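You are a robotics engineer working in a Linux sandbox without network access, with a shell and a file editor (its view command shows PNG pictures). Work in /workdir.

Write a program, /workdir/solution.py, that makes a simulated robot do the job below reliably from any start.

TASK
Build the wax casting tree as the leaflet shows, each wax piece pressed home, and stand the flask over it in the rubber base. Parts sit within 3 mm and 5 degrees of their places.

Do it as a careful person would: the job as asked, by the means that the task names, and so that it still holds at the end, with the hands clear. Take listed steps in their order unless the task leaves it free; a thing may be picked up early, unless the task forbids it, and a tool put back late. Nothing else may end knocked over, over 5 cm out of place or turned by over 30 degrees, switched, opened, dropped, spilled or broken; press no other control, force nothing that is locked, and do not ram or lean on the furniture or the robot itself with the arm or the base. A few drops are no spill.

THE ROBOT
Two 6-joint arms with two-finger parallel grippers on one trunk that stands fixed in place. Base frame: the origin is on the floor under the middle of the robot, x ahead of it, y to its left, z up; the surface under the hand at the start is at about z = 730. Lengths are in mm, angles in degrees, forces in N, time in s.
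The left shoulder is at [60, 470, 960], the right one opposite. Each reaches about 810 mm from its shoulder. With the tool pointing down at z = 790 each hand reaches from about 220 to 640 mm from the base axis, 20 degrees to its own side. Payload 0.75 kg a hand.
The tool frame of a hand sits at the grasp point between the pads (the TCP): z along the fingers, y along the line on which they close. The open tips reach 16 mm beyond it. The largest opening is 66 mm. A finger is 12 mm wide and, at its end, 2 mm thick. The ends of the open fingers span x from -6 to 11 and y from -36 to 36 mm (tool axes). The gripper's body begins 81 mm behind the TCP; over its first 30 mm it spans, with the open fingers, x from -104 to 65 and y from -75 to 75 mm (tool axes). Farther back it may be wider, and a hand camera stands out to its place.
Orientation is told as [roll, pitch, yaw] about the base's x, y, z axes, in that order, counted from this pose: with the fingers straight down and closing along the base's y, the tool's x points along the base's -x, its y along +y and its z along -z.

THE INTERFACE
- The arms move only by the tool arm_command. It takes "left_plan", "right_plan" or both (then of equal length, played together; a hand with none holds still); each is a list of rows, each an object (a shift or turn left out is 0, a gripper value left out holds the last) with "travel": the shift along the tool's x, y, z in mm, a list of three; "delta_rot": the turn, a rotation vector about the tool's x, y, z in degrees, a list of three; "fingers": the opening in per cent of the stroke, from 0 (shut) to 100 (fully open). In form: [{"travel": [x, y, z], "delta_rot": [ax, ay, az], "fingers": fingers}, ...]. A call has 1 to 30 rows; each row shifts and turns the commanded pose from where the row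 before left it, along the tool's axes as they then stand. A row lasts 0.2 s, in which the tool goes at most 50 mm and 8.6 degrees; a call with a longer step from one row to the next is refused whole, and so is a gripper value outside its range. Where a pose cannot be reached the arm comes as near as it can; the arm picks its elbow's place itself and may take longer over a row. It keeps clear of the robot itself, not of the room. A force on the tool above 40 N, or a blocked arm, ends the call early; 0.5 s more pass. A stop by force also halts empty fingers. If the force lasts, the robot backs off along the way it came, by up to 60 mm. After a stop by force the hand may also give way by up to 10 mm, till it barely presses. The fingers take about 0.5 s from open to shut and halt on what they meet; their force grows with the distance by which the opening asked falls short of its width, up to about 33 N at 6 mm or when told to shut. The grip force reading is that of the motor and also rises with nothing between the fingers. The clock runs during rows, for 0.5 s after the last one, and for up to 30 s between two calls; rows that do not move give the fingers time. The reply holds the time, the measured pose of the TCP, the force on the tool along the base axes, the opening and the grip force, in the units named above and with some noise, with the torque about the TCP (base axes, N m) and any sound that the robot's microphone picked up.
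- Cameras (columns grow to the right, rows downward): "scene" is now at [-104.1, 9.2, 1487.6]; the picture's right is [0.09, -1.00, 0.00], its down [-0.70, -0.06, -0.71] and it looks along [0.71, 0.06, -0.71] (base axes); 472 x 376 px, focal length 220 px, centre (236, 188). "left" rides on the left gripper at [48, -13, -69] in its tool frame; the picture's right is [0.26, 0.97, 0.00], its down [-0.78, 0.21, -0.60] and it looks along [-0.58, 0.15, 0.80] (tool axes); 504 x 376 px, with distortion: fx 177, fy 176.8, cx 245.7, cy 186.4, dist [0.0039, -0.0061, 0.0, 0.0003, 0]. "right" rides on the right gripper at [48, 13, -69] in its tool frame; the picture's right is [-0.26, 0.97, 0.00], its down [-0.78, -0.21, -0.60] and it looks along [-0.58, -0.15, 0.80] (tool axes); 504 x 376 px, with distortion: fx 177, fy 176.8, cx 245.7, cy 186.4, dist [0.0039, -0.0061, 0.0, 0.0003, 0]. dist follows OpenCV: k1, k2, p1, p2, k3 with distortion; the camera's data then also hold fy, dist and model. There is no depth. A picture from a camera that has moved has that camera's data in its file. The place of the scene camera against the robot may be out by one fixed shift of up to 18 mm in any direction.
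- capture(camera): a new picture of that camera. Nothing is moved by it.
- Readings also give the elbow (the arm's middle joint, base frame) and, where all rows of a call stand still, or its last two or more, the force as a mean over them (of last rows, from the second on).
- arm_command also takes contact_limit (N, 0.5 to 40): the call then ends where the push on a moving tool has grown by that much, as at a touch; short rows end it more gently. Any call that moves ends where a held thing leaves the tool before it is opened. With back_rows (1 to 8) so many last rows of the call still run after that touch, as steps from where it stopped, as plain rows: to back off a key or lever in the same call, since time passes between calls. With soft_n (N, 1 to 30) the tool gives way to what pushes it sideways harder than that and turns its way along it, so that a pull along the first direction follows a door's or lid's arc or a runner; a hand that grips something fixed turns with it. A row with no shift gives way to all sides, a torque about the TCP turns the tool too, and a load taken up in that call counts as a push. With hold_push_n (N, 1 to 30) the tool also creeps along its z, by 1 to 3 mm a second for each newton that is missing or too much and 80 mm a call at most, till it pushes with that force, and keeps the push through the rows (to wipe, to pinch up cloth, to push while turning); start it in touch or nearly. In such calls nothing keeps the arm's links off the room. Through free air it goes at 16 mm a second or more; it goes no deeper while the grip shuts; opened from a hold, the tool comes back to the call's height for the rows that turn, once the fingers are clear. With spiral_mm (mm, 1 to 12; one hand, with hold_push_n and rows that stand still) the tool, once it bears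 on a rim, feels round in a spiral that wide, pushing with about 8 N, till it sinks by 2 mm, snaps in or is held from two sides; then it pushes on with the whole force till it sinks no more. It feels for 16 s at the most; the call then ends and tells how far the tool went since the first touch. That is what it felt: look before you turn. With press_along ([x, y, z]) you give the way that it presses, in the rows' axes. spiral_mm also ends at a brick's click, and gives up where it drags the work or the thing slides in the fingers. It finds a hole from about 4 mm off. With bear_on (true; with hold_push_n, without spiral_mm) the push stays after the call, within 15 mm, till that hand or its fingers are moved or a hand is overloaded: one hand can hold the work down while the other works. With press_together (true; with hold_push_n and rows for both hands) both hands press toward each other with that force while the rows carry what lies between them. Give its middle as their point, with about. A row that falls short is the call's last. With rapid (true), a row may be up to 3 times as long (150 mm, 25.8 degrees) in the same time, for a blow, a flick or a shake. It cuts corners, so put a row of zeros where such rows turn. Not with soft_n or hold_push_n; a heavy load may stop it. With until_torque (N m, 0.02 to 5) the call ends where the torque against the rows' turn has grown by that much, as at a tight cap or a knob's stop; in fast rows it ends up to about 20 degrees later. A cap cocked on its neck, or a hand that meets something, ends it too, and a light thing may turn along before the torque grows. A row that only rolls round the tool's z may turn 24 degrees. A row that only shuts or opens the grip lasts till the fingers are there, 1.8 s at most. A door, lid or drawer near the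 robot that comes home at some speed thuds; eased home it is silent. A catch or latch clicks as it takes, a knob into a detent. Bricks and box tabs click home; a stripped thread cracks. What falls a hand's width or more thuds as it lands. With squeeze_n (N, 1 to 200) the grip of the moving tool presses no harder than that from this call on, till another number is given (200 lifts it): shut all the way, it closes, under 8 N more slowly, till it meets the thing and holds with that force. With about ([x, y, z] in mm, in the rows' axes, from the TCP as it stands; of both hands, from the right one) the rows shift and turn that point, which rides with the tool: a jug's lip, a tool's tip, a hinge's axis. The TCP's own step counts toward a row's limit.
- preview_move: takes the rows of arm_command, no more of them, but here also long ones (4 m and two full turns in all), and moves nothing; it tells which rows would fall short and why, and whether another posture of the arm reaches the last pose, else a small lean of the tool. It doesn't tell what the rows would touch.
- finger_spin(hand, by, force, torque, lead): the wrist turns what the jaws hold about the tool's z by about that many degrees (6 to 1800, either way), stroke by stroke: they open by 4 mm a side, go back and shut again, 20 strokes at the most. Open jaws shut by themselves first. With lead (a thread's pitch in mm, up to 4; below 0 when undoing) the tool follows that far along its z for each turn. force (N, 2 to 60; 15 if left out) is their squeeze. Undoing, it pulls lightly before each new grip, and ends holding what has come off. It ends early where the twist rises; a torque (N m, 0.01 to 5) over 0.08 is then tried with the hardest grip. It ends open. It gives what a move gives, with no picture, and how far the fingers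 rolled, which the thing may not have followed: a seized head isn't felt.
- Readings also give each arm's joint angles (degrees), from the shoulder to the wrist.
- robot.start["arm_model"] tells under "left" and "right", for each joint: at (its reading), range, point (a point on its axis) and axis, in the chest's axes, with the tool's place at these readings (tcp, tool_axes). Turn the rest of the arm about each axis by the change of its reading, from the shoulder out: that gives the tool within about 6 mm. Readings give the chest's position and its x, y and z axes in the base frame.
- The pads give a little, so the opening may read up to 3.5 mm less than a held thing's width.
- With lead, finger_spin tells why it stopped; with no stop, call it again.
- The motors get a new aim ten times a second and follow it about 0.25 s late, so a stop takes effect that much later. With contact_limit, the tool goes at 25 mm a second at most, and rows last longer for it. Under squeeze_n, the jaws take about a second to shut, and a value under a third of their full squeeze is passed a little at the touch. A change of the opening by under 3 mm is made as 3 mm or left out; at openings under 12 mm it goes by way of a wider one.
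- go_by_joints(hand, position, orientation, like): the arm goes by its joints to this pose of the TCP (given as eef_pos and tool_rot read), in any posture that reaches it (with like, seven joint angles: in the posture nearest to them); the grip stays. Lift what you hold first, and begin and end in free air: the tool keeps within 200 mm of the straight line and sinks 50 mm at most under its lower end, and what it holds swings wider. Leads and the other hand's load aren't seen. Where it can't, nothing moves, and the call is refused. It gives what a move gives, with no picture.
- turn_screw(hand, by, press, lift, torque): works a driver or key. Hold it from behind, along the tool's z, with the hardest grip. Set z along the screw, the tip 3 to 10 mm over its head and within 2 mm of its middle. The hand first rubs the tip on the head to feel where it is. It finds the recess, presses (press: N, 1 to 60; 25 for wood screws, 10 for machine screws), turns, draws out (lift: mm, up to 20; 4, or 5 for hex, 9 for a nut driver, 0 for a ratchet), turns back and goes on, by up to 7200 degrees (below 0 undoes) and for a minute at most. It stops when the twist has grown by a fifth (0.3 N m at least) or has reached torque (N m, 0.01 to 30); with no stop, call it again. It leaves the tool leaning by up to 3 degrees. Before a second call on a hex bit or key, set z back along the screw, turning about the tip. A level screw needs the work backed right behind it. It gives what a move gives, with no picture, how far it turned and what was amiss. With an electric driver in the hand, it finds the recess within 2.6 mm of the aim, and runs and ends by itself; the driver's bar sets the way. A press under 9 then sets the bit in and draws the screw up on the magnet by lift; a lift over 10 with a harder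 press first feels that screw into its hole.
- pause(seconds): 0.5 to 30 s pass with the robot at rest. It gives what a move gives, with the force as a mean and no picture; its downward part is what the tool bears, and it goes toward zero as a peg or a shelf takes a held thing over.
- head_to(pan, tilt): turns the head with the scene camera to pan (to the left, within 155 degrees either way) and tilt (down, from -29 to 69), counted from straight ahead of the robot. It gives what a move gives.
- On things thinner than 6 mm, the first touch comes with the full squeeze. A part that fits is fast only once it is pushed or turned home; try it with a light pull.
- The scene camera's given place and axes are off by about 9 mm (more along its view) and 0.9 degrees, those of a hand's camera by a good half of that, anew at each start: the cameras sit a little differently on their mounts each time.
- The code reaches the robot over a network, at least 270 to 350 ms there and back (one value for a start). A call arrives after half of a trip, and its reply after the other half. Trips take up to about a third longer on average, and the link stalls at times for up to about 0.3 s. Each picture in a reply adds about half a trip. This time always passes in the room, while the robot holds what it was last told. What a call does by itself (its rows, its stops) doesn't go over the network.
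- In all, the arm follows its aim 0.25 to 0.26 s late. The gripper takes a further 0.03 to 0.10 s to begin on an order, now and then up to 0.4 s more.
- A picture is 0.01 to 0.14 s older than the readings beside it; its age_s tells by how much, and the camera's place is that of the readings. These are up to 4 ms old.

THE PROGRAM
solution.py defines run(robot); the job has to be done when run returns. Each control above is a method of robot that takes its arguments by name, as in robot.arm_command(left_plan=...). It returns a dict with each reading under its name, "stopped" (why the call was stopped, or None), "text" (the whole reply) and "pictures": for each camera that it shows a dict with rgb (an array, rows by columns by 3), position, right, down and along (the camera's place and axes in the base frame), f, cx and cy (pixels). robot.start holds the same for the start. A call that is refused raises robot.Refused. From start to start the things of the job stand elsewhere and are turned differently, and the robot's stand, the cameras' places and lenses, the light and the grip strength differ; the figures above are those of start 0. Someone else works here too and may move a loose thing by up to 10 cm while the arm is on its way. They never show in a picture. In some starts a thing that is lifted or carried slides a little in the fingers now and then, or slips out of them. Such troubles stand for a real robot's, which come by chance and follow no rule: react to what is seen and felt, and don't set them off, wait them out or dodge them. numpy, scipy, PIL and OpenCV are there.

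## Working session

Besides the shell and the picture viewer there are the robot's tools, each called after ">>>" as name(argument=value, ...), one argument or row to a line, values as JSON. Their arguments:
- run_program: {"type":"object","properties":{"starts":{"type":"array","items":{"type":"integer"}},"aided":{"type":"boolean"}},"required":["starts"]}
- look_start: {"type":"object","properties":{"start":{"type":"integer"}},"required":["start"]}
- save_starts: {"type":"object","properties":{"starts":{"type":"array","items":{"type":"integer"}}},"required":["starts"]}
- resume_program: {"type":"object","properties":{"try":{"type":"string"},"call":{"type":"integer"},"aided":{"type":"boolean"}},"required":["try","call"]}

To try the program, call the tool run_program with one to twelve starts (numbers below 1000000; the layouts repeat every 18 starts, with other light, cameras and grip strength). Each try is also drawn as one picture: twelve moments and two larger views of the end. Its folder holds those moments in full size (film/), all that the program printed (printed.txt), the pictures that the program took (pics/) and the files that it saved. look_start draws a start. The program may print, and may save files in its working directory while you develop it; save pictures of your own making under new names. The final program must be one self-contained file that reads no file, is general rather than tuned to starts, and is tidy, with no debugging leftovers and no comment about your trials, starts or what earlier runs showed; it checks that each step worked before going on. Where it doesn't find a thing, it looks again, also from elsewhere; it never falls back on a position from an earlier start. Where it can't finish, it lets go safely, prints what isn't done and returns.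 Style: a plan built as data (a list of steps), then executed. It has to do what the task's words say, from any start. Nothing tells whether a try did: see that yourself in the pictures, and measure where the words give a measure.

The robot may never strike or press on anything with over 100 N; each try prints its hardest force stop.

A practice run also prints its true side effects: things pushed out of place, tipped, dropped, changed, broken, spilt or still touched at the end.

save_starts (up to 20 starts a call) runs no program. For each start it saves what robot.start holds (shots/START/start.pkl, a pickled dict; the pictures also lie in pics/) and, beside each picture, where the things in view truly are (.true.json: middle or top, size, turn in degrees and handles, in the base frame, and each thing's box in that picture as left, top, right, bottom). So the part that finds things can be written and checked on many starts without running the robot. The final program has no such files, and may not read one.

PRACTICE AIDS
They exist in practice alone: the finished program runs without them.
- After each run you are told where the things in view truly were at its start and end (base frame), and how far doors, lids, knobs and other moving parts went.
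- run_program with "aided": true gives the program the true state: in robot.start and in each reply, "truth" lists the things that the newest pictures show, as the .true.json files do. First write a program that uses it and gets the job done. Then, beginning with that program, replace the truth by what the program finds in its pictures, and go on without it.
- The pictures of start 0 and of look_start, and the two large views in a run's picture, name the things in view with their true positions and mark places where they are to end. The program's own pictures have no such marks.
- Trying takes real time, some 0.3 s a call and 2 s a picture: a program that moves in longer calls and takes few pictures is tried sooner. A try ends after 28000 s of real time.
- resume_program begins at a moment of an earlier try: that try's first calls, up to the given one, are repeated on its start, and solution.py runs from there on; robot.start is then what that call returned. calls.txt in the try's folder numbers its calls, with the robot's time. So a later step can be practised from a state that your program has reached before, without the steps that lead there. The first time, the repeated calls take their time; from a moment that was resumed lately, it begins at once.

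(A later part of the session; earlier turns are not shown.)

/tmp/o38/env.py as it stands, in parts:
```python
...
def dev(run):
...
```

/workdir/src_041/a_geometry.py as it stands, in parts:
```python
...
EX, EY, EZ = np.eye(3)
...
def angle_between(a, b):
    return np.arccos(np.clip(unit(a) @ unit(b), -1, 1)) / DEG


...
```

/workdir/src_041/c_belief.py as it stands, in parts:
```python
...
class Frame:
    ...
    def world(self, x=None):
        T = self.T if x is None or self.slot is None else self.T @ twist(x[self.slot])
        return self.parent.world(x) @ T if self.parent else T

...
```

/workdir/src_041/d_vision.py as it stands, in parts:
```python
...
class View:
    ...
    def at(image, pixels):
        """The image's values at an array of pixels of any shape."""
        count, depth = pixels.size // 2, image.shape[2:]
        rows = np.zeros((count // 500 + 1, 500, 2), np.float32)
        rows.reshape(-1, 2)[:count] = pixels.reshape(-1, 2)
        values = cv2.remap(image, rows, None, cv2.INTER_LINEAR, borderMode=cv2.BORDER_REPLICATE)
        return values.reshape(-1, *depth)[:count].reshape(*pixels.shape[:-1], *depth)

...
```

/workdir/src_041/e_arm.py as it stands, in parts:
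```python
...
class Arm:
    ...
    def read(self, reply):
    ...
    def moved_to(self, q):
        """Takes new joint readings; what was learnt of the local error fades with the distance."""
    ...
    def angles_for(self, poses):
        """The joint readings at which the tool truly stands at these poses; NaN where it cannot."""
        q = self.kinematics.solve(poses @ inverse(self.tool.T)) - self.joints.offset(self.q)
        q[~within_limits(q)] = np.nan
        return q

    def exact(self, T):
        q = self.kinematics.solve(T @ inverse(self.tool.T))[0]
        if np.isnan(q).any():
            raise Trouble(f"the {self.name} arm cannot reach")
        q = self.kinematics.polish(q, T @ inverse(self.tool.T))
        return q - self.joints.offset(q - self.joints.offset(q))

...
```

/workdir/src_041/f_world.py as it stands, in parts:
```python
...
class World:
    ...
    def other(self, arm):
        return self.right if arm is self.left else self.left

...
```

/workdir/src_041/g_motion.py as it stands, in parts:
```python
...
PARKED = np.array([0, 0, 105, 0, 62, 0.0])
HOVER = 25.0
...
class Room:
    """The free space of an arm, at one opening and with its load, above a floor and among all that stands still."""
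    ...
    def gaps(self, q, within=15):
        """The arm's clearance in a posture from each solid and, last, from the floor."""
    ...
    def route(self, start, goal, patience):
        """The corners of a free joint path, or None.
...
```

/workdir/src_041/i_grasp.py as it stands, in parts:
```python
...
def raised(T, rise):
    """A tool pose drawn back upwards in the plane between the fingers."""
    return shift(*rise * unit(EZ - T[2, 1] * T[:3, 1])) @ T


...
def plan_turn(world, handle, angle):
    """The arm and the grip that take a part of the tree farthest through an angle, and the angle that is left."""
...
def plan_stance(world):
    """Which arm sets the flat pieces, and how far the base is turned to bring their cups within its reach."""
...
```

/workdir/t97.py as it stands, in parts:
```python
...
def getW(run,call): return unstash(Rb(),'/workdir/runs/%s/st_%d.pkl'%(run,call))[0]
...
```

```bash
cd /workdir; cat src/f_world.py src/h_search.py; cat t97.py t101.py
```

```text
# --------------------------------------------------------------------------------------- world

KNOCK = spread((4, 4, 3), (3, 3, 6))  # how far the base may be jolted in its ring


class Lost(Trouble):
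    """A thing has to be sought anew."""

    def __init__(self, body, how="is not where it was"):
        super().__init__(f"the {body.name} {how}")
        self.body = body


class World:
    """The robot and what it knows of the things on the table."""

    def __init__(self, robot):
        self.robot, self.belief, self.rng = robot, Belief(), np.random.default_rng(0)
        self.left, self.right = self.arms = [Arm(self, name) for name in ("left", "right")]
        self.board = self.body("board", None, np.eye(4), spread(1, 1))
        self.base = self.body("base", self.board, np.eye(4), spread((0.6, 0.6, 0.1), (0.1, 0.1, 0.4)))
        self.stock = {name: [self.body(name, self.board, shift(x, y, RACK_TOP - PEG), spread(0.2, (0.5, 0.5, 0.3)))
                             for x, y in holes] for name, holes in RACKS.items()}
        self.stock |= {name: [self.body(name, self.board, np.eye(4), spread(1, 1))] for name in LOOSE}
        self.red, self.green, self.flask = (self.stock[name][0] for name in LOOSE)
        self.things, self.fixtures, self.sounds = [], [self.body("platform", None, np.eye(4))], []
        self.head = self.builder = None

    def body(self, name, parent, T, sigma=None):
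        return Body(self.belief, name, SHAPES[name], parent, T, sigma)

    def ask(self, control, **arguments):
        """Calls the robot and takes in the readings and sounds of its reply."""
        try:
            reply = getattr(self.robot, control)(**arguments)
        except self.robot.Refused as reason:
            raise Trouble(f"{control} was refused: {reason}") from None
        if reply.get("heard"):
            self.sounds.append(reply["heard"])
        for arm in self.arms:
            if arm.name + "_eef_pos" in reply:
                arm.read(reply)
        return reply

    def other(self, arm):
        return self.right if arm is self.left else self.left

    def scene(self, eye=None):
        parts = [part for arm in self.arms for part in arm.parts if arm is not eye or part not in arm.links]
        return self.things + self.fixtures + parts

    def fit(self, view, eye=None, needed=()):
        """Fits all known things to a picture, and counts how often a thing was missed in its place."""
        found = view.fit(self.things, self.scene(eye), self.rng, needed)
        tiers = [tier for tier in (self.red, self.green) if tier.placed]
        tree = max([self.base] + tiers, key=lambda body: body.samples)
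        if tree.samples > 60 and tree.support < 0.35:
            found |= self.refit(view, eye, self.base, KNOCK, [tree, *needed])
        for body in self.things:
            if found and body.samples > 60 and not 0.15 < body.support < 0.3:
                body.misses = body.misses + 1 if body.support < 0.2 else 0
        return found

    def refit(self, view, eye, node, sigma, needed):
        """Fits a picture again with more doubt about one node; the doubt stays only if that helps."""
        before = self.belief.P.copy()
        self.belief.P[node.slot, node.slot] += np.diag(sigma ** 2)
        found = view.fit(self.things, self.scene(eye), self.rng, needed)
        if not found:
            self.belief.P = before
        return found
# -------------------------------------------------------------------------------------- search

BOARD_HEIGHT = 739.0
WORK_AREA = np.array([[-235, -390], [170, 325]])
# The pictures from which the arms' errors are first learnt: hand, place on the board, direction of the camera.
FIRST_LOOKS = [("left", (-20, 150, 50), (-1, 0.3, 1.8)), ("left", (-20, 80, 50), (0, 1, 1.5)),
               ("right", (-30, -60, 50), (-1, -0.6, 1.8)), ("right", (-50, -20, 50), (0, -1, 1.2))]


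class Snapshot:
    """A picture tied to the board, with all that was known to be in it; used to find a lost thing."""

    def __init__(self, world, view, lost):
        self.view, self.camera = view, inverse(world.board.world()) @ view.camera.world()
        self.eye = self.camera[:3, 3]
        self.scene = [body for body in world.scene() if body is not lost and body.name != "link"]
        self.poses = [inverse(world.board.world()) @ body.world() for body in self.scene]
        bare = box(range(-170, 140, 15), range(-320, 330, 15), [0])
        pixels = self.pixels(bare)
        bare = pixels[view.inside(pixels) & (self.hits(bare)[1] == BOARD)]
        self.tint = np.median(view.at(view.look(0), bare), axis=0) if len(bare) else np.zeros(3)

    def pixels(self, points):
        return self.view.pixels(carry(inverse(self.camera), points))

    def hits(self, points):
        return first_hits(self.scene, self.poses, self.eye, unit(points - self.eye))

    def stain(self, points, material):
        """How surely the picture has the colour of a wax at each point, from 0 to 1."""
        pixels, (a, b) = self.pixels(points), LOOKS[material, :2]
        change = (self.view.at(self.view.look(0), pixels) - self.tint)[:, :2]
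        likeness = (change @ [a, b] - np.abs(change @ [b, -a])) / (a * a + b * b)
        return np.clip((likeness - 0.25) / 0.3, 0, 1) * self.view.inside(pixels, 1)

    def spot_wax(self, shape, rejected):
        """Where the largest unexplained patch of a wax part's colour lies."""
        xs, ys = [np.arange(low, high, 2.5) for low, high in WORK_AREA.T]
        points = box(xs, ys, [0.4 * shape.radius])
        stain = self.stain(points, shape.material[0])
        marked = np.flatnonzero(stain)
        behind = self.hits(points[marked])[1]
        stain[marked] *= np.isin(behind, (TABLE, BOARD, RUBBER, STEEL)) + 0.4 * (behind == WOOD)
        for body, T in zip(self.scene, self.poses):
            if body.shape.material[0] == shape.material[0]:
                aside = np.cross(unit(points[marked] - self.eye), carry(T, body.shape.middle) - self.eye)
                stain[marked] *= np.linalg.norm(aside, axis=1) > body.shape.radius
        for place in rejected:
            stain *= np.linalg.norm(points - place, axis=1) > 30
        density = cv2.GaussianBlur(stain.reshape(len(xs), len(ys)), (0, 0), shape.radius / 6).ravel()
        return points[density.argmax()] if density.max() > 0.04 else None

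    def spot_flask(self, area, rejected):
        """The pose within an area at which the flask's holes and its dark mouth best match the picture."""
        holes = np.array([hole for hole in FLASK_HOLES if abs(wrap(hole[0])) < 40], float)
        places = box(*[np.arange(low, high, 3.0) for low, high in area.T], [0])
        places[(places[:, 0] < -200) | (places[:, 1] < -350), 2] = -9
        for place in rejected:
            places = places[np.linalg.norm((places - place)[:, :2], axis=1) > 15]
        facing = np.arctan2(*(self.eye - places).T[1::-1]) / DEG
        light, scores, yaws = self.view.look(0)[..., 2].copy(), [], np.arange(-15, 15, 5)
        rings = np.array([np.c_[circle(radius, 12)[1:], np.full(12, FLASK_HEIGHT)] for radius in (52, 34)])
        around, mouth = self.view.at(light, self.pixels(places[:, None] + rings[:, None]))
        darkness = np.clip(around - mouth, -0.05, 0.12).mean(1)
        for yaw in yaws:
            angles = (facing[:, None] + yaw + holes[:, 0] + np.reshape([0, -15, 15], (3, 1, 1))) * DEG
            wall = np.stack([np.cos(angles), np.sin(angles), 0 * angles], -1) * FLASK_RADIUS + holes[:, 1:] * EZ
            pixels = self.pixels(places[:, None] + wall)
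            hole, left, right = self.view.at(light, pixels)
            depth = np.minimum(left, right) - hole - np.abs(left - right) / 2
            scores.append((np.clip(depth, -0.03, 0.08) * self.view.inside(pixels).all(0)).mean(1) + 0.3 * darkness)
        i, j = np.unravel_index(np.argmax(scores), np.shape(scores))
        return shift(*places[j]) @ spin(facing[j] + yaws[i]) if scores[i][j] > 0.025 else None

    def spot(self, body, rejected):
        """Roughly where the middle of a lost thing is, on the board; None if it is not to be seen."""
        if body.name != "flask":
            return self.spot_wax(body.shape, rejected)
        T = self.spot_flask(WORK_AREA, rejected)
        return None if T is None else carry(T, body.shape.middle)


def match_silhouettes(snapshots, shape, middle, rng):
    """The pose near a place at which a wax part best covers its colour in the snapshots; None if it is not there."""
    cell, cells = shape.radius / 13, 56
    grid, filling = box(*[(np.arange(cells) + 0.5 - cells / 2) * cell] * 2, [0]), shape.filling(0.75 * cell)
    centroid, screens = filling.mean(0), []
    for shot in snapshots:
        along = unit(middle - shot.eye)
        across = unit(np.cross(along, EZ))
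        axes, far = np.array([across, np.cross(along, across), along]), np.linalg.norm(middle - shot.eye)
        points = middle + grid @ axes
        distance, material, _ = shot.hits(points)
        free = (distance > far - 15) & (material != shape.material[0]) & shot.view.inside(shot.pixels(points))
        screens.append((axes, far, np.float32((shot.stain(points, shape.material[0]) - 0.4) * free)))

    def cover(turns, shifts):
        """For each pose, the worth of the cells that the part covers, and their number."""
        total = 0
        for axes, far, worth in screens:
            seen = np.float32((axes @ turns.as_matrix()) @ (filling - centroid).T + (shifts @ axes.T)[..., None])
            index = np.clip(seen[:, :2] * (far / cell) / (far + seen[:, 2:]) + cells / 2, 0, cells - 1).astype(int)
            covered = np.zeros((len(shifts), cells * cells), np.float32)
            np.put_along_axis(covered, index[:, 0] * cells + index[:, 1], 1, axis=1)
            total = total + np.array([covered @ worth, covered.sum(1)])
        return total

    centres = [np.average(grid[:, :2], 0, np.maximum(worth, 1e-6)) for _, _, worth in screens]
    offset = np.linalg.lstsq(np.vstack([axes[:2] for axes, _, _ in screens]), np.concatenate(centres), rcond=0.1)[0]
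    x, y, z = np.vstack([np.tile(-EZ, (200, 1)), shape.downsides(1000, rng), unit(rng.normal(size=(1800, 3)))]).T
    turns = Rotation.from_euler("ZYZ", np.c_[rng.uniform(0, 2 * np.pi, len(x)), np.arccos(-z), np.arctan2(-y, x)])
    shifts = np.tile(offset, (len(x), 1))
    scores, _ = cover(turns, shifts)
    best = np.concatenate([group[np.argsort(-scores[group])[:12]] for group in np.split(np.arange(3000), [200, 1200])])
    for keep, size in zip((36, 24, 12, 8, 4, 3, 2, 1), (1, 0.8, 0.6, 0.5, 0.4, 0.3, 0.2, 0.2)):
        pick = np.repeat(best, 700 // len(best)).reshape(len(best), -1)
        jitter = rng.standard_normal((*pick.shape, 6)) * spread(1.3 * cell, 8) * size
        jitter[:, 0] = 0
        jitter = jitter.reshape(-1, 6)
        turns, shifts = Rotation.from_rotvec(jitter[:, 3:]) * turns[pick.ravel()], shifts[pick.ravel()] + jitter[:, :3]
        scores, areas = cover(turns, shifts)
        best = scores.reshape(pick.shape).argmax(1) + np.arange(len(pick)) * pick.shape[1]
        best = best[np.argsort(-scores[best])[:keep]]
    i = best[0]
    if scores[i] < 0.12 * areas[i]:
        return None
    return pose(turns[i].as_matrix(), middle + shifts[i]) @ shift(*-centroid)


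def overview(world):
    """A picture of the scene camera with both arms out of its way."""
    clear_hands(world)
    return View(world.ask("capture", camera="scene")["pictures"]["scene"], world.head)


def behold(world, arm, place, radius, distance, direction):
    """Fits a picture of a place on the board, taken as nearly as may be from a given direction."""
    points = carry(world.board.world(), place + radius * np.array([EX, -EX, EY, -EY]) + 0.5 * radius * EZ)
    wanted = points.mean(0) + distance * unit(direction)
    cost = lambda eyes: np.linalg.norm(eyes - wanted, axis=1) / distance
    if not watch(world, arm, points, (0.7 * distance, 1.6 * distance), cost, safe_height(world)):
        return None
    view = arm.view()
    world.fit(view, arm)
    if world.board.samples > 100 and world.board.support < 0.25:
        world.refit(view, arm, arm.joints, 0.7 * JOINT_ERRORS, [world.board])
    return view


def nearest_free_arm(world, place):
    point, free = carry(world.board.world(), place), [arm for arm in world.arms if not arm.held]
    return min(free, key=lambda arm: np.linalg.norm(arm.kinematics.shoulder - point))


def safe_height(world):
    """How low a searching hand may go: above all things whose place is unknown."""
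    return world.board.position[2] + (GREEN_TOP + 2 if world.flask in world.things else FLASK_HEIGHT)


def inspect(world, body, place):
    """Looks closely at a place and enters the lost thing if it is there."""
    arm, radius, shots = nearest_free_arm(world, place), body.shape.radius, []
    toward = arm.kinematics.shoulder - carry(world.board.world(), place)
    for side in (0,) if body is world.flask else (-50, 50):
        direction = carry(spin(side), unit(toward * [1, 1, 0])) + EZ
        view = behold(world, arm, place, min(radius, 40), 70 + 2 * radius, direction)
        if view:
            shots.append(Snapshot(world, view, body))
    if not shots:
        return False
    if body is world.flask:
        T, sigma = shots[-1].spot_flask(place[:2] + [[-25], [25]], []), spread((3, 3, 2), (0.7, 0.7, 4))
    else:
        T, sigma = match_silhouettes(shots, body.shape, place, world.rng), spread(2, 4)
    if T is None:
        return False
    body.reset(world.board, T, np.zeros(6))
    for _ in range(2):
        body.loosen(sigma, shift(*body.shape.middle))
        shots[-1].view.fit([body], world.scene(arm) + [body], world.rng, [body])
    if body.support < body.least + 0.04 or body.samples < 60 or carry(body.T, body.shape.corners)[:, 2].min() < -14:
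        return False
    world.things.append(body)
    body.misses = 0
    return True


def lookouts(world, body):
    """Snapshots in which to seek a lost thing: from the head, then from the hands over each quarter."""
    view = overview(world)
    world.fit(view)
    yield Snapshot(world, view, body)
    quarters = box((-110, 50), (-260, -80, 80, 240), [50])
    for place in quarters[np.argsort(cdist(quarters, [body.T[:3, 3]])[:, 0])]:
        arm = nearest_free_arm(world, place)
        view = behold(world, arm, place, 30, 230, carry(spin(world.rng.uniform(120, 240)), [1, 0, 2]))
        if view:
            yield Snapshot(world, view, body)


def find(world, body):
    """Seeks a loose thing from scratch."""
    clear_hands(world)
    world.things = [thing for thing in world.things if thing is not body]
    for _ in range(2):
        rejected = []
        for shot in lookouts(world, body):
            place = shot.spot(body, rejected)
            if place is not None:
                if inspect(world, body, place):
                    return
                rejected.append(place)
    raise Trouble(f"the {body.name} is nowhere to be seen")


def find_board(world):
    """Finds the board with the base and the racked pieces, then checks it with both hand cameras."""
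    kit = [world.board, world.base] + [piece for name in RACKS for piece in world.stock[name]]
    furniture = [world.body(name, world.board, np.eye(4)) for name in ("table", "leaflet")]
    poses = np.array([shift(x, y, BOARD_HEIGHT) @ spin(yaw)
                      for x, y, yaw in box(range(340, 680, 7), range(-300, 240, 7), (-8, -4, 0, 4, 8))])
    for pan, tilt in ((0, 52), (-12, 46), (12, 58)):
        world.ask("head_to", pan=pan, tilt=tilt)
        picture = world.ask("capture", camera="scene")["pictures"]["scene"]
        world.head = Frame(world.belief, None, picture_pose(picture), spread((10, 10, 16), 0.8))
        view = overview(world)
        world.board.T = poses[len(poses) // 2]
        best = poses[view.scan(world.board, kit, kit + furniture, poses).argmax()]
        world.board.reset(None, best, spread((25, 25, 4), (0.1, 0.1, 2)))
        if view.fit(kit, kit + furniture, world.rng, [world.board]):
            break
    else:
        raise Trouble("the board is nowhere to be seen")
    world.things, world.fixtures = kit, world.fixtures + furniture
    for side, place, direction in FIRST_LOOKS:
        behold(world, getattr(world, side), np.array(place), 30, 260, np.array(direction))

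from env import *
import types
_x=open('/workdir/xk.py').read();exec(_x[_x.index('def _named'):_x.index('def hook')])
def getW(run,call): return unstash(Rb(),'/workdir/runs/%s/st_%d.pkl'%(run,call))[0]
if __name__=='__main__':
  W=getW('034_start43',404);a=W.right;print(a.joints.errors,a.gap,a.q,a.camera.T[:3,3])
  R=Room(W,a,a.gap,alone=True)
  for q in ([53,55,75,-143,18,154],[53,54,76,-143,18,154],[52,52,77,-142,17,152],[50,49,80,-141,17,150],[48,46,83,-139,16,148],[45,42,86,-138,15,145],[43,39,88,-137,14,143],[42,38,90,-136,14,142]):
    q=np.array(q,float);print(q,R.at(q,50).round(1),R.at(q+[0,1.5,0,0,0,0],50).round(1),a.pose_at(q)[:3,3].round(0))
# stats of look change across yellow / red / green edges, from recorded fits
from env import *
class Fx:
    def __init__(s,name,T,shape=None): s.name=name;s.T=T;s.shape=shape
    def world(s,x=None): return s.T
def rebuild(D,f):
    pic=[p for p in D['log'][f['call']][2]['pictures'].values() if p['rgb'] is f['rgb']][0]
    v=View(pic,Fx('cam',f['cam']));sc=[];k=0
    for n,T in f['poses']:
        if n=='finger': sh=FINGER_COVERS[k%2];k+=1
        else: sh={'housing':HOUSING,'link':LINK}.get(n) or SHAPES[n]
        sc.append(Fx(n,T,sh))
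    return v,sc
if __name__=='__main__':
  out=[]
  for run in sorted(glob.glob('runs/035_*')):
    D=dev(run.split('/')[1]);seen=set()
    for f in D['fits'][::-1]:
        if not f['ok'] or f['call']<20 or f['call'] in seen or f['rgb'].shape[1]<480: continue
        seen.add(f['call'])
        v,sc=rebuild(D,f)
        W=[b for b in sc if b.name in('leaf','ring','fan','red','green') and np.linalg.norm(b.T[:3,3]-f['cam'][:3,3])<200]
        if not W: continue
        for o in v.outlines(W,sc):
            P,m,_=v.linearize(o,inverse(f['cam'])@o.body.T)
            ch=v.at(v.look(0),P-1.3*m)-v.at(v.look(0),P+1.3*m)
            out.append((run[-2:],f['call'],o.body.name,o.contrast.astype(np.float32),ch.astype(np.float32)))
    print(run,len(out),flush=True)
  pickle.dump(out,open('chg.pkl','wb'))
```

```bash
cd /workdir; export OMP_NUM_THREADS=1 OPENBLAS_NUM_THREADS=1; cat > t126.py <<'E'
from t97 import *
G=globals()
W=getW('042_start142',65)
print([(a.name,a.q.round(),a.gap) for a in W.arms])
b,angle=plan_stance(W);print(b.name,angle)
arm,grip,rest=plan_turn(W,W.red,angle);print(arm.name,rest,angle_between(-grip.hold[:3,2],EZ))
goal=lambda rise: raised(W.red.world()@grip.take,rise)
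far=arm.angles_for(np.array([goal(r) for r in (70,55,40,HOVER)]))
room=Room(W,arm,grip.opening,alone=True)
print(far.round(),[room.at(q) for q in far])
D=dev('042_start142')
for i in range(64,70):
    n,k,r=D['log'][i]
    if 'left_eef_pos' in r: print(i,n,{a:len(b) for a,b in k.items() if 'plan' in a},np.round(r['left_joint angles']),np.round(r['right_joint angles']),r['stopped'],r['text'][:100] if 'reach' in r['text'] else '')
q=next((q for q in far if room.at(q)>10),arm.exact(goal(HOVER)))
R=Room(W,arm,30);print('full room at goal',R.gaps(q,20).round(),'start',R.gaps(arm.q,20).round())
o=W.other(arm);o.moved_to(PARKED.copy());R=Room(W,arm,30);print('parked: goal',R.gaps(q,20).round(),'start',R.gaps(arm.q,20).round(),[b.name for b in W.things+W.fixtures])
for i in range(4):
    t=time.time();c=R.route(arm.q,q,300);print(c and np.round(c),time.time()-t)
E
python3 t126.py
```

```text
[('left', array([ 73.,  60.,  58., -75.,  40.,  95.]), 66.0), ('right', array([ 32.,  50.,  61.,  36.,  70., -96.]), 22.2)]
left 20
right 0 35.0
[[ 55.  39.  74. -39.  59.  91.]
 [ 55.  41.  74. -40.  57.  92.]
 [ 55.  42.  75. -41.  56.  94.]
 [ 55.  44.  75. -41.  54.  95.]] [np.float64(15.0), np.float64(15.0), np.float64(15.0), np.float64(14.296036029788425)]
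64 arm_command {'right_plan': 11} [ 73.  60.   0.  58. -75.  40.  95.] [ 32.  50.   0.  62.  36.  70. -96.] None 
66 arm_command {'right_plan': 30} [ 73.  60.   0.  58. -75.  40.  95.] [ 52.  38.   0.  72. -30.  60.  69.] None 
67 arm_command {'right_plan': 14} [ 73.  60.   0.  58. -75.  40.  95.] [ 55.  40.   0.  74. -39.  59.  91.] None 
68 arm_command {'right_plan': 22} [ 73.  60.   0.  58. -75.  40.  95.] [ -1.  -0.   0. 105.   1.  62.  -1.] None 
69 arm_command {'left_plan': 30} [ -0.  -0.   0. 105.   1.  62.  -1.] [ -1.  -0.   0. 106.   1.  62.  -1.] None 
full room at goal [20. 20. 20. 20. 20. 20. 20. 20. 20. 20. 20. 20. 20. 20. 20. 20. 20. 20. 20.  5. 20. 20. 20.] start [20. 20. 20. 20. 20. 20. 20. 20. 20. 20. 20. 20. 20. 20. 20. 20. 20. 20. 20. 20. 20. 20. 20.]
parked: goal [20. 20. 20. 20. 20. 20. 20. 20. 20. 20. 20. 20. 20. 20. 20. 20. 20. 20. 20. 20. 20. 20. 20.] start [20. 20. 20. 20. 20. 20. 20. 20. 20. 20. 20. 20. 20. 20. 20. 20. 20. 20. 20. 20. 20. 20. 20.] ['board', 'base', 'ring', 'ring', 'ring', 'ring', 'leaf', 'leaf', 'leaf', 'leaf', 'fan', 'flask', 'green', 'red', 'platform', 'table', 'leaflet']
[[ 32.  50.  61.  36.  70. -96.]
 [ 32.  47.  61.  36.  70. -96.]
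 [ 55.  39.  74. -39.  59.  91.]] 0.6035459041595459
[[ 32.  50.  61.  36.  70. -96.]
 [ 32.  47.  61.  36.  70. -96.]
 [ 55.  39.  74. -39.  59.  91.]] 0.6086459159851074
[[ 32.  50.  61.  36.  70. -96.]
 [ 32.  47.  61.  36.  70. -96.]
 [ 55.  39.  74. -39.  59.  91.]] 0.5925402641296387
[[ 32.  50.  61.  36.  70. -96.]
 [ 32.  47.  61.  36.  70. -96.]
 [ 55.  39.  74. -39.  59.  91.]] 0.5582132339477539
```

```bash
cd /workdir; export OMP_NUM_THREADS=1 OPENBLAS_NUM_THREADS=1; grep -l "would meet" runs/*/printed.txt; grep -h "out of reach" runs/03[2-9]*/printed.txt runs/04*/printed.txt | cut -c1-200; cat > t127.py <<'E'
from t97 import *
W=getW('042_start126',183)
D=dev('042_start126')
for i in range(183,194):
    n,k,r=D['log'][i]
    if 'left_eef_pos' in r:
        for a in W.arms: a.read(r)
        R=Room(W,W.left,30,spare=W.things+W.fixtures)
        print(i,n,{a:len(b) for a,b in k.items() if 'plan' in a},np.round(r['left_joint angles']),np.round(r['right_joint angles']),R.gaps(W.left.q,80).round(),r['left_eef_pos'],r['right_eef_pos'])
E
python3 t127.py; grep -n "released\|TURN\|step 8\|shut: off" runs/042_start133/trace.txt | cut -c1-200 | tail -22
```

```text
runs/025_start1/printed.txt
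runs/031_start36/printed.txt
runs/032_start24/printed.txt
runs/035_start68/printed.txt
runs/042_start126/printed.txt
  ! call 441 None ['right hand out of reach, approached as far as the arm can: row 16 (row 16: the arm would meet the other arm; short by 8.0 mm and 1.0 degrees)']
  ! call 48 None ['left hand out of reach, approached as far as the arm can: row 14 (row 14: the arm would meet the other arm; short by 27.0 mm and 3.0 degrees)']
  ! call 224 None ["left hand out of reach, approached as far as the arm can: row 18 (row 18: the arm can't take that pose from this posture; short by 11.0 mm and 1.0 degrees)"]
  ! call 187 None ['left hand out of reach, approached as far as the arm can: row 6 (row 6: the arm would meet the other arm; short by 6.0 mm and 0.0 degrees)']
  ! call 192 None ['left hand out of reach, approached as far as the arm can: row 6 (row 6: the arm would meet the other arm; short by 5.0 mm and 0.0 degrees)']
  ! call 478 None ["left hand out of reach, approached as far as the arm can: row 5 (row 5: the arm can't take that pose from this posture; short by 4.0 mm and 0.0 degrees)"]
184 arm_command {'left_plan': 30} [ 44.  52.   0.  52. -11.  42.  12.] [ 70.  63.   0.  53. -68.  60.  96.] [74. 79. 59. 80. 80. 80.] [562.3, 15.7, 865.1] [424.8, 65.1, 812.3]
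185 arm_command {'left_plan': 4} [ 44.  52.   0.  52. -11.  42.  12.] [ 70.  63.   0.  53. -68.  60.  96.] [71. 76. 57. 80. 80. 80.] [560.4, 16.5, 861.8] [424.8, 65.1, 812.2]
187 arm_command {'left_plan': 10} [ 44.  55.   0.  54. -12.  37.  14.] [ 70.  63.   0.  53. -68.  60.  96.] [42. 50. 26. 80. 80. 80.] [559.2, 16.2, 817.4] [424.8, 65.1, 812.1]
188 arm_command {'left_plan': 4} [ 44.  55.   0.  54. -12.  37.  14.] [ 70.  63.   0.  53. -68.  60.  96.] [41. 50. 25. 80. 80. 80.] [559.0, 16.5, 816.8] [424.8, 65.1, 812.1]
189 arm_command {'left_plan': 12} [ 45.  53.   0.  53. -12.  41.  13.] [ 70.  63.   0.  53. -68.  60.  96.] [56. 61. 44. 80. 80. 80.] [557.7, 17.6, 840.5] [424.8, 65.0, 812.0]
190 arm_command {'left_plan': 6} [ 45.  52.   0.  53. -11.  42.  13.] [ 70.  63.   0.  53. -68.  60.  96.] [65. 71. 53. 80. 80. 80.] [557.5, 16.7, 855.5] [424.8, 65.0, 812.0]
192 arm_command {'left_plan': 10} [ 45.  55.   0.  55. -12.  37.  14.] [ 70.  63.   0.  53. -68.  60.  96.] [38. 48. 23. 80. 80. 80.] [556.6, 16.4, 815.1] [424.8, 65.0, 811.9]
193 arm_command {'left_plan': 4} [ 45.  55.   0.  55. -12.  36.  14.] [ 70.  63.   0.  53. -68.  60.  96.] [37. 46. 22. 80. 80. 80.] [556.1, 16.7, 813.0] [424.8, 65.0, 811.9]
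68:[151 367s]  shut: off [ 0.4 -0.3 -0.4 -0.1 -0.3  0.1] gap 6.7 F [ 1. -1. -0.]
79:[172 413s]  released ring at [-0.1  0.  -0.1 -0.3  0.   0.3] sup 0.83/113 base [-0.3 -1.  -0.  -0.   0.1 29.7]
84:[184 436s]  shut: off [ 0.5  0.3  1.  -0.3 -0.6  0.3] gap 6.7 F [-2.  1.  0.]
95:[208 485s]  released ring at [-0.   0.  -0.   0.   0.1 -0.1] sup 0.92/106 base [-0.4  0.2 -0.  -0.   0.1 30.6]
102:[217 513s]  shut: off [ 0.   0.3 -0.5  0.1  0.1 -0.1] gap 10.9 F [4. 3. 0.]
116:[249 574s]  released green at [-0.2  0.  -0.3  0.1 -0.2 -0.4] sup 0.74/353 base [-0.6  0.2 -0.  -0.   0.2 30.9]
122:[257 593s]  shut: off [ 0.4 -0.2  0.5  0.2 -0.5 -0.1] gap 3.8 F [-13.   0.   3.]
133:[283 652s]  released leaf at [ 0.1  0.1 -0.2 -0.5 -0.1 -0.9] sup 0.93/129 base [-0.8 -0.3 -0.  -0.   0.2 30.2]
138:[292 677s]  shut: off [-0.6 -0.2  0.7 -0.  -0.3  0.1] gap 3.8 F [-1. -1.  1.]
149:[316 725s]  released leaf at [-0.   0.  -0.  -0.1 -0.  -0. ] sup 0.90/136 base [-0.3 -1.  -0.  -0.   0.2 29.8]
154:[323 741s]  shut: off [ 0.5 -0.8  0.4 -0.2 -0.3 -0.1] gap 3.8 F [-4.  1. -0.]
165:[345 789s]  released leaf at [ 0.   0.1 -0.1 -0.3 -0.  -0.4] sup 0.87/107 base [ 0.1  0.8 -0.   0.   0.2 32. ]
170:[357 813s]  shut: off [ 1.2 -0.4  0.5  0.  -0.  -0.3] gap 3.8 F [-0.  1.  0.]
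181:[381 863s]  released leaf at [ 0.   0.  -0.  -0.2 -0.1 -0.3] sup 0.81/115 base [-0.3  0.7 -0.   0.   0.2 31.5]
187:[389 884s]  shut: off [-0.2  0.3  0.1 -0.1  0.3 -0.3] gap 19.8 F [ 6. -5.  0.]
197:[411 928s]  released fan at [ 0.1 -0.4  0.2  0.1  0.1  1.4] sup 0.89/113 base [-0.3  0.6 -0.   0.   0.2 31.5]
202:[422 955s]  shut: off [ 0.4 -0.   0.4  0.1  0.2 -0.1] gap 3.8 F [-11.   1.   2.]
213:[447 1014s]  released fan at [ 0.   0.  -0.  -0.1 -0.1 -0.6] sup 0.93/131 base [-0.7 -0.4 -0.   0.   0.2 31.1]
215:[447 1014s] === step 8 leave the tree square to the board cpu 117
219:[460 1043s]  shut: off [ 0.1 -0.6  0.6  0.2  0.5 -0.3] gap 19.8 F [-5. -7.  0.]
226:[478 1081s]  shut: off [ 0.4 -0.5  0.3  0.4 -0.1 -0.1] gap 2.9 F [-3. -3. -0.]
244:[520 1177s]  released flask at [ -0.2   0.3  -0.4   0.2   0.1 -90.8] sup 0.69/245 base [-0.6  0.6 -0.  -0.   0.2  1.4]
```

```bash
cd /workdir; sed -n 1,48p runs/042_start131/trace.txt | cut -c1-330; echo ......; awk '/step 7/,/step 8/' runs/042_start132/trace.txt | cut -c1-330
```

```text
[0 0s] === step 0 find the board cpu 1
[19 46s] === step 1 find the tiers and the flask cpu 12
[19 46s] STASH
[24 61s]  inspect flask [  14. -303.   70.] True [  12.5 -298.4    0.2    0.    -0.2 -165.1] world [ 487.3 -221.7  812.3] sup 0.60/232
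[31 83s]  inspect green [-158.  -58.   13.] True [-171.6  -56.2   -0.6   -0.2    0.2   -4.1] world [300.8  18.3 767.9] sup 0.69/388
[38 113s]  inspect red [ -75. -258.   13.] True [ -90.8 -251.9    1.8   -2.5   41.9  -80.1] world [ 394.8 -185.   761.1] sup 0.63/376
[38 113s] === step 2 press the red tier into the base cpu 24
[38 113s] STASH
[38 113s] PICK right red at [ -90.8 -251.9    1.8] tilt 65 askew 0 to [ 0.  0. 13.]    cpu 24
[41 129s]   confirm red sup 0.81/256 moved [ 0.4 -0.6  0.2  0.4 -0.2 -0.2]
[43 133s]   confirm red sup 0.86/340 moved [ 0.2 -0.3 -0.2 -0.  -0.1 -0.1]
[45 137s]   confirm red sup 0.81/378 moved [-0.1  0.2  0.1  0.1  0.  -0. ]
[47 142s]  shut: off [-0.3  0.2  0.7  0.3 -0.2  0.1] gap 12.2 F [ 1. -0. -1.]
[49 145s]   study 1 sup 0.81/333 f1.00 at [ -89.6 -251.8   15.8   -1.7   40.9  -78.5] sd [0.51 0.82 0.68] slip [-1.4 -0.1 -0.2  0.  -0.5  2. ]
[49 145s]  held: gap 12.2 slip [-1.4 -0.1 -0.2  0.  -0.5  2. ] F [ 3.  3. -0.]
[52 162s]   observer True [-81. 151.  92.] own [-82. -28.  63.]
[54 162s]   study 11 sup 0.84/333 f1.00 at [ 1.3  0.6 31.6 -0.5 -0.   0.9] sd [0.2  0.15 0.13] slip [-1.1 -0.1 -0.3  0.1 -0.5  2.8]
[57 166s]   study 11 sup 0.83/328 f1.00 at [ 0.7 -1.3 15.4 -0.3 -0.3 -0.2] sd [0.17 0.11 0.1 ] slip [-1.2 -0.1 -0.2  0.1 -0.5  2.9]
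[62 175s]   lower True (0.4 -0.0|13.6|5) (-0.1 0.7|11.3|6) (0.3 1.4|10.1|5) (0.2 -0.2|9.8|4) (0.9 -0.0|8.6|6)
[65 186s]   enter None 4~: (0.2 1.0|8.1|2) 4~: (2.8 0.9|8.2|8) 5~: (-1.7 -1.3|7.1|1) []
[68 188s]   study 11 sup 0.82/340 f1.00 at [-0.4 -0.2  8.4  0.1  1.1  3.8] sd [0.18 0.11 0.1 ] slip [-1.4  0.  -0.1  0.2 -0.2  7.3]
[71 193s]   study 11 sup 0.85/341 f1.00 at [-0.   1.3 24.1  0.6  1.   4.2] sd [0.16 0.12 0.1 ] slip [-1.3 -0.1 -0.1  0.2 -0.4  7.6]
[74 197s]   study 11 sup 0.83/346 f1.00 at [-0.6 -0.  17.8  0.   0.2 -0.2] sd [0.16 0.11 0.1 ] slip [-1.4 -0.  -0.1  0.2 -0.3  7.6]
[82 210s]   lower True (-0.9 0.0|14.9|5) (0.4 0.6|12.8|6) (0.1 0.5|10.8|6) (0.5 0.4|9.6|6) (1.3 0.7|10.5|3) (0.5 0.4|9.7|4) (1.2 0.8|10.3|1) (0.1 0.3|9.2|2)
[85 222s]   enter None 4~: (0.6 1.6|8.2|7) 4~: (2.5 0.9|8.2|8) 5~: (-0.3 1.4|9.5|1) []
[88 223s]   study 11 sup 0.78/351 f1.00 at [-1.9  1.2  9.9  0.3  1.2 -0.1] sd [0.18 0.11 0.1 ] slip [-1.2 -0.  -0.1  0.1 -0.1  8.4]
[91 228s]   study 11 sup 0.83/354 f1.00 at [-2.7  2.2 23.2  0.3  1.2  0.3] sd [0.17 0.11 0.1 ] slip [-1.3 -0.1 -0.1  0.2  0.   8.5]
[94 232s]   study 11 sup 0.84/351 f1.00 at [-0.8  0.9 18.7  0.2  0.3 -0.4] sd [0.16 0.11 0.09] slip [-1.3 -0.1 -0.1  0.1 -0.   8.5]
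[103 247s]   lower True (0.3 0.8|15.9|6) (0.5 0.7|14.6|6) (0.8 0.6|13.4|6) (1.8 1.1|13.9|2) (-1.0 0.4|10.2|1) (-0.7 -1.0|10.4|5) (0.4 -0.8|11.7|5) (0.8 0.3|11.5|5) (0.6 1.1|8.1|6)
[105 254s]   enter None 4~: (-0.6 -0.0|3.6|4) 4~: (1.3 -0.3|0.2|6) []
[108 256s]   study 11 sup 0.85/333 f1.00 at [ 0.4  0.5  1.4  0.1  0.2 -0.4] sd [0.18 0.1  0.09] slip [-1.  -0.1  0.   0.   0.6  8.5]
[110 262s]   push 8: (-0.2 -0.9|0.2|3) 12: (0.6 -0.8|-0.6|19) ['snap']
[114 268s]   confirm red sup 0.79/336 moved [ 0.3  0.3  0.   0.  -0.5  0.4]
[114 268s]  released red at [-0.   0.   0.   0.1 -0.5  0.7] sup 0.79/336 base [-0.   0.7  0.  -0.  -0.   1.4]
[114 268s] STASH
[114 268s] === step 3 bring the cups within reach cpu 36
[114 268s] STASH
[114 268s] === step 4 press the rings into the red cups cpu 36
[114 268s] PICK left ring at [-110.  290.    5.] tilt 42 askew 0 to [  0.  -27.   20.2]    cpu 36
[120 292s]   confirm ring sup 0.81/112 moved [-0.1  0.1 -0.2 -0.1  0.2  0. ]
[122 296s]   confirm ring sup 0.76/136 moved [-0.2 -0.  -0.1 -0.1  0.   0. ]
[124 300s]  shut: off [ 0.1  0.2 -0.4 -0.2 -0.  -0.1] gap 6.4 F [-7.  5.  1.]
[126 303s]   study 1 sup 0.84/88 f0.70 at [  98.1 -321.3   -2.1   -2.8    0.1  178.1] sd [1.15 1.46 1.22] slip [ 1.5  0.  -0.6  1.2 -0.5 -0. ]
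[126 303s]  held: gap 6.4 slip [ 1.5  0.  -0.6  1.2 -0.5 -0. ] F [ 0. -1. -1.]
[130 327s]   observer True [-97. -42.  54.] own [-13.  90.  92.]
[132 327s]   study 11 sup 0.54/92 f0.62 at [ 1.2 -2.4 28.6 -1.4  0.8 -0. ] sd [0.22 0.18 0.13] slip [ 0.4  0.2 -0.4  1.9  0.1 -0.1]
[135 332s]   study 11 sup 0.55/86 f0.53 at [ 0.9 -0.5 16.3 -0.4  0.6 -0.1] sd [0.19 0.15 0.11] slip [ 0.4  0.3 -0.2  2.5  0.3 -0.2]
[139 340s]   lower True (0.9 -0.1|14.7|4) (0.9 0.0|13.9|4) (-0.4 -0.2|9.2|4) (-0.1 -0.2|9.0|4)
......
[399 886s] === step 7 press the fan into the top cpu 98
[399 886s] PICK left fan at [ 69.8 190.2   5.5] tilt 42 askew 0 to [-110.  140.    5.] relay EDGE  cpu 99
[403 898s]   confirm fan sup 0.94/125 moved [ 0.  -0.1  0.  -0.1 -0.   0. ]
[405 902s]   confirm fan sup 0.76/134 moved [-0.  0. -0.  0.  0.  0.]
[409 909s]  shut: off [ 0.4 -0.6  0.2 -0.   0.4  0.1] gap 19.8 F [-4.  3.  0.]
[411 912s]   study 1 sup 0.86/120 f0.78 at [180.3  50.3  27.5   1.9  -2.6   0. ] sd [0.81 0.27 0.46] slip [-1.2 -0.3  0.8  1.6 -2.6  0.3]
[411 912s]  held: gap 19.8 slip [-1.2 -0.3  0.8  1.6 -2.6  0.3] F [ 2. -1. -0.]
[413 921s]   observer True [ -51. -172.   72.] own [-76. -13. 103.]
[415 921s]   study 11 sup 0.79/121 f0.83 at [ 2.6  1.1 38.7  0.3 -1.8 -0.5] sd [0.27 0.22 0.22] slip [ 0.3  0.1 -0.2  1.8 -3.6  0.3]
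[418 926s]   study 1111 sup 0.73/120 f0.87 at [-2.8  0.6 17.2  0.1  3.5 -0.3] sd [0.22 0.18 0.18] slip [ 0.9  0.1 -0.6  1.8 -0.1  0.3]
[421 933s]   lower True (-0.6 0.7|13.8|5) (-0.5 0.6|10.7|5) (0.1 0.5|8.3|5)
[424 944s]   enter None 4~: (2.0 -1.0|8.5|10) 4~: (0.5 -0.3|8.2|2) 5~: (4.0 1.2|8.4|9) []
[427 946s]   study 11 sup 0.75/122 f0.97 at [ 1.7 -0.2  8.7  0.8  0.9  0.7] sd [0.29 0.2  0.18] slip [ 0.8  0.3 -0.7  2.4  1.1  0.3]
[430 951s]   study 11 sup 0.78/121 f0.69 at [ 2.8 -1.2 29.2 -0.1  2.   1.2] sd [0.23 0.19 0.17] slip [1.2 0.3 0.5 2.1 2.6 0.5]
[433 956s]   study 11 sup 0.77/121 f0.70 at [ 0.1 -0.5 18.4 -0.5 -0.   0.3] sd [0.23 0.19 0.17] slip [1.3 0.4 0.7 1.8 2.6 0.6]
[438 965s]   lower True (-0.3 0.3|15.8|3) (-1.7 0.3|11.7|4) (-1.1 0.4|9.5|5) (-0.5 0.2|9.4|4) (-0.3 -0.1|7.5|5)
[439 969s]   enter None 4~: (-1.9 -0.7|0.6|6) []
[442 970s]   study 11 sup 0.71/108 f0.78 at [-0.2 -0.1  0.9  0.1 -2.7 -0.2] sd [0.33 0.22 0.16] slip [ 1.2  0.4  0.2  1.5 -0.2  0.4]
[445 977s]   confirm fan sup 0.94/117 moved [-0.2 -0.2  0.6 -0.  -0.1 -0.3]
[445 977s]  released fan at [-0.2 -0.2  0.5 -0.  -0.1 -0.5] sup 0.94/117 base [-0.3  0.5 -0.2  0.   0.2 30.2]
[445 977s] STASH
[445 977s] PICK left fan at [-110.2  139.8    5.5] tilt 42 askew 0 to [ 0.   0.  44.5]    cpu 108
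[450 994s]   confirm fan sup 0.91/139 moved [-0.1  0.  -0.   0.  -0.   0.2]
[452 998s]   confirm fan sup 0.91/134 moved [-0.   0.  -0.1 -0.   0.2  0.2]
[454 1003s]  shut: off [-0.3  0.6 -0.2  0.  -0.1  0.5] gap 3.4 F [ 7. -3. -0.]
[456 1006s]   study 1 sup 0.96/68 f0.91 at [-30.6 175.2 -64.5  -3.2   1.1 -26.9] sd [0.48 1.36 0.73] slip [ 0.1 -0.1 -0.8  0.2 -3.4  0.2]
[456 1006s]  held: gap 3.4 slip [ 0.1 -0.1 -0.8  0.2 -3.4  0.2] F [-4.  2.  0.]
[458 1019s]   observer True [-152.    0.   29.] own [-15.  78.  94.]
[460 1019s]   study 11 sup 0.85/71 f0.92 at [-1.7  2.7 29.1  3.9  0.5  0.2] sd [0.18 0.15 0.14] slip [ 1.  -0.1 -0.6  0.  -0.4  0.1]
[463 1024s]   study 11 sup 0.90/70 f0.92 at [-1.   0.7 15.6  0.3 -0.2  0.1] sd [0.17 0.15 0.12] slip [ 1.  -0.1 -0.6  0.1 -0.9  0.1]
[466 1031s]   lower True (1.3 0.3|14.9|-0) (-0.1 -0.0|13.0|-1) (-1.8 -0.6|9.0|-2)
[467 1034s]   enter None 4~: (3.2 -2.2|8.9|10) []
[470 1036s]   study 11 sup 0.86/65 f1.00 at [-1.2 -0.1  8.4  6.4 -0.3 -0.8] sd [0.17 0.15 0.12] slip [ 1.6 -0.1 -0.6  0.7  6.1  0.1]
[473 1041s]   study 11 sup 0.85/68 f0.82 at [-4.9  1.5 18.8  6.8 -0.1 -1.6] sd [0.15 0.15 0.12] slip [ 1.3 -0.1 -0.2  0.8  6.   0. ]
[476 1046s]   study 11 sup 0.97/68 f0.95 at [-0.6 -0.3 16.5  0.1 -0.2 -0.5] sd [0.15 0.14 0.12] slip [ 1.5 -0.2 -0.3  0.9  6.2 -0. ]
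[482 1058s]   lower True (1.4 0.5|16.3|-2) (0.7 -1.0|14.7|-2) (0.3 0.2|13.7|-2) (-0.2 0.7|11.3|-1) (0.5 -0.0|10.9|0) (-0.9 -0.6|8.8|-1)
[483 1061s]   enter None 4~: (-0.9 0.3|1.5|5) []
[486 1063s]   study 11 sup 0.89/56 f0.91 at [-0.2 -0.6  1.5 -3.  -0.5 -0.7] sd [0.2  0.21 0.13] slip [ 1.4 -0.1 -0.6  1.   2.5 -0.2]
[488 1069s]   push 8: (-0.1 0.5|0.7|10) 12: (0.8 1.0|-0.5|15) ['snap']
[492 1076s]   confirm fan sup 0.95/150 moved [-0.2 -0.1 -0.  -0.1 -0.3  2.1]
[492 1076s]  released fan at [-0.2 -0.  -0.  -0.1 -0.3  1.8] sup 0.95/150 base [-0.7  0.4 -0.2  0.   0.2 29.8]
[492 1076s] STASH
[492 1076s] === step 8 leave the tree square to the board cpu 121
```

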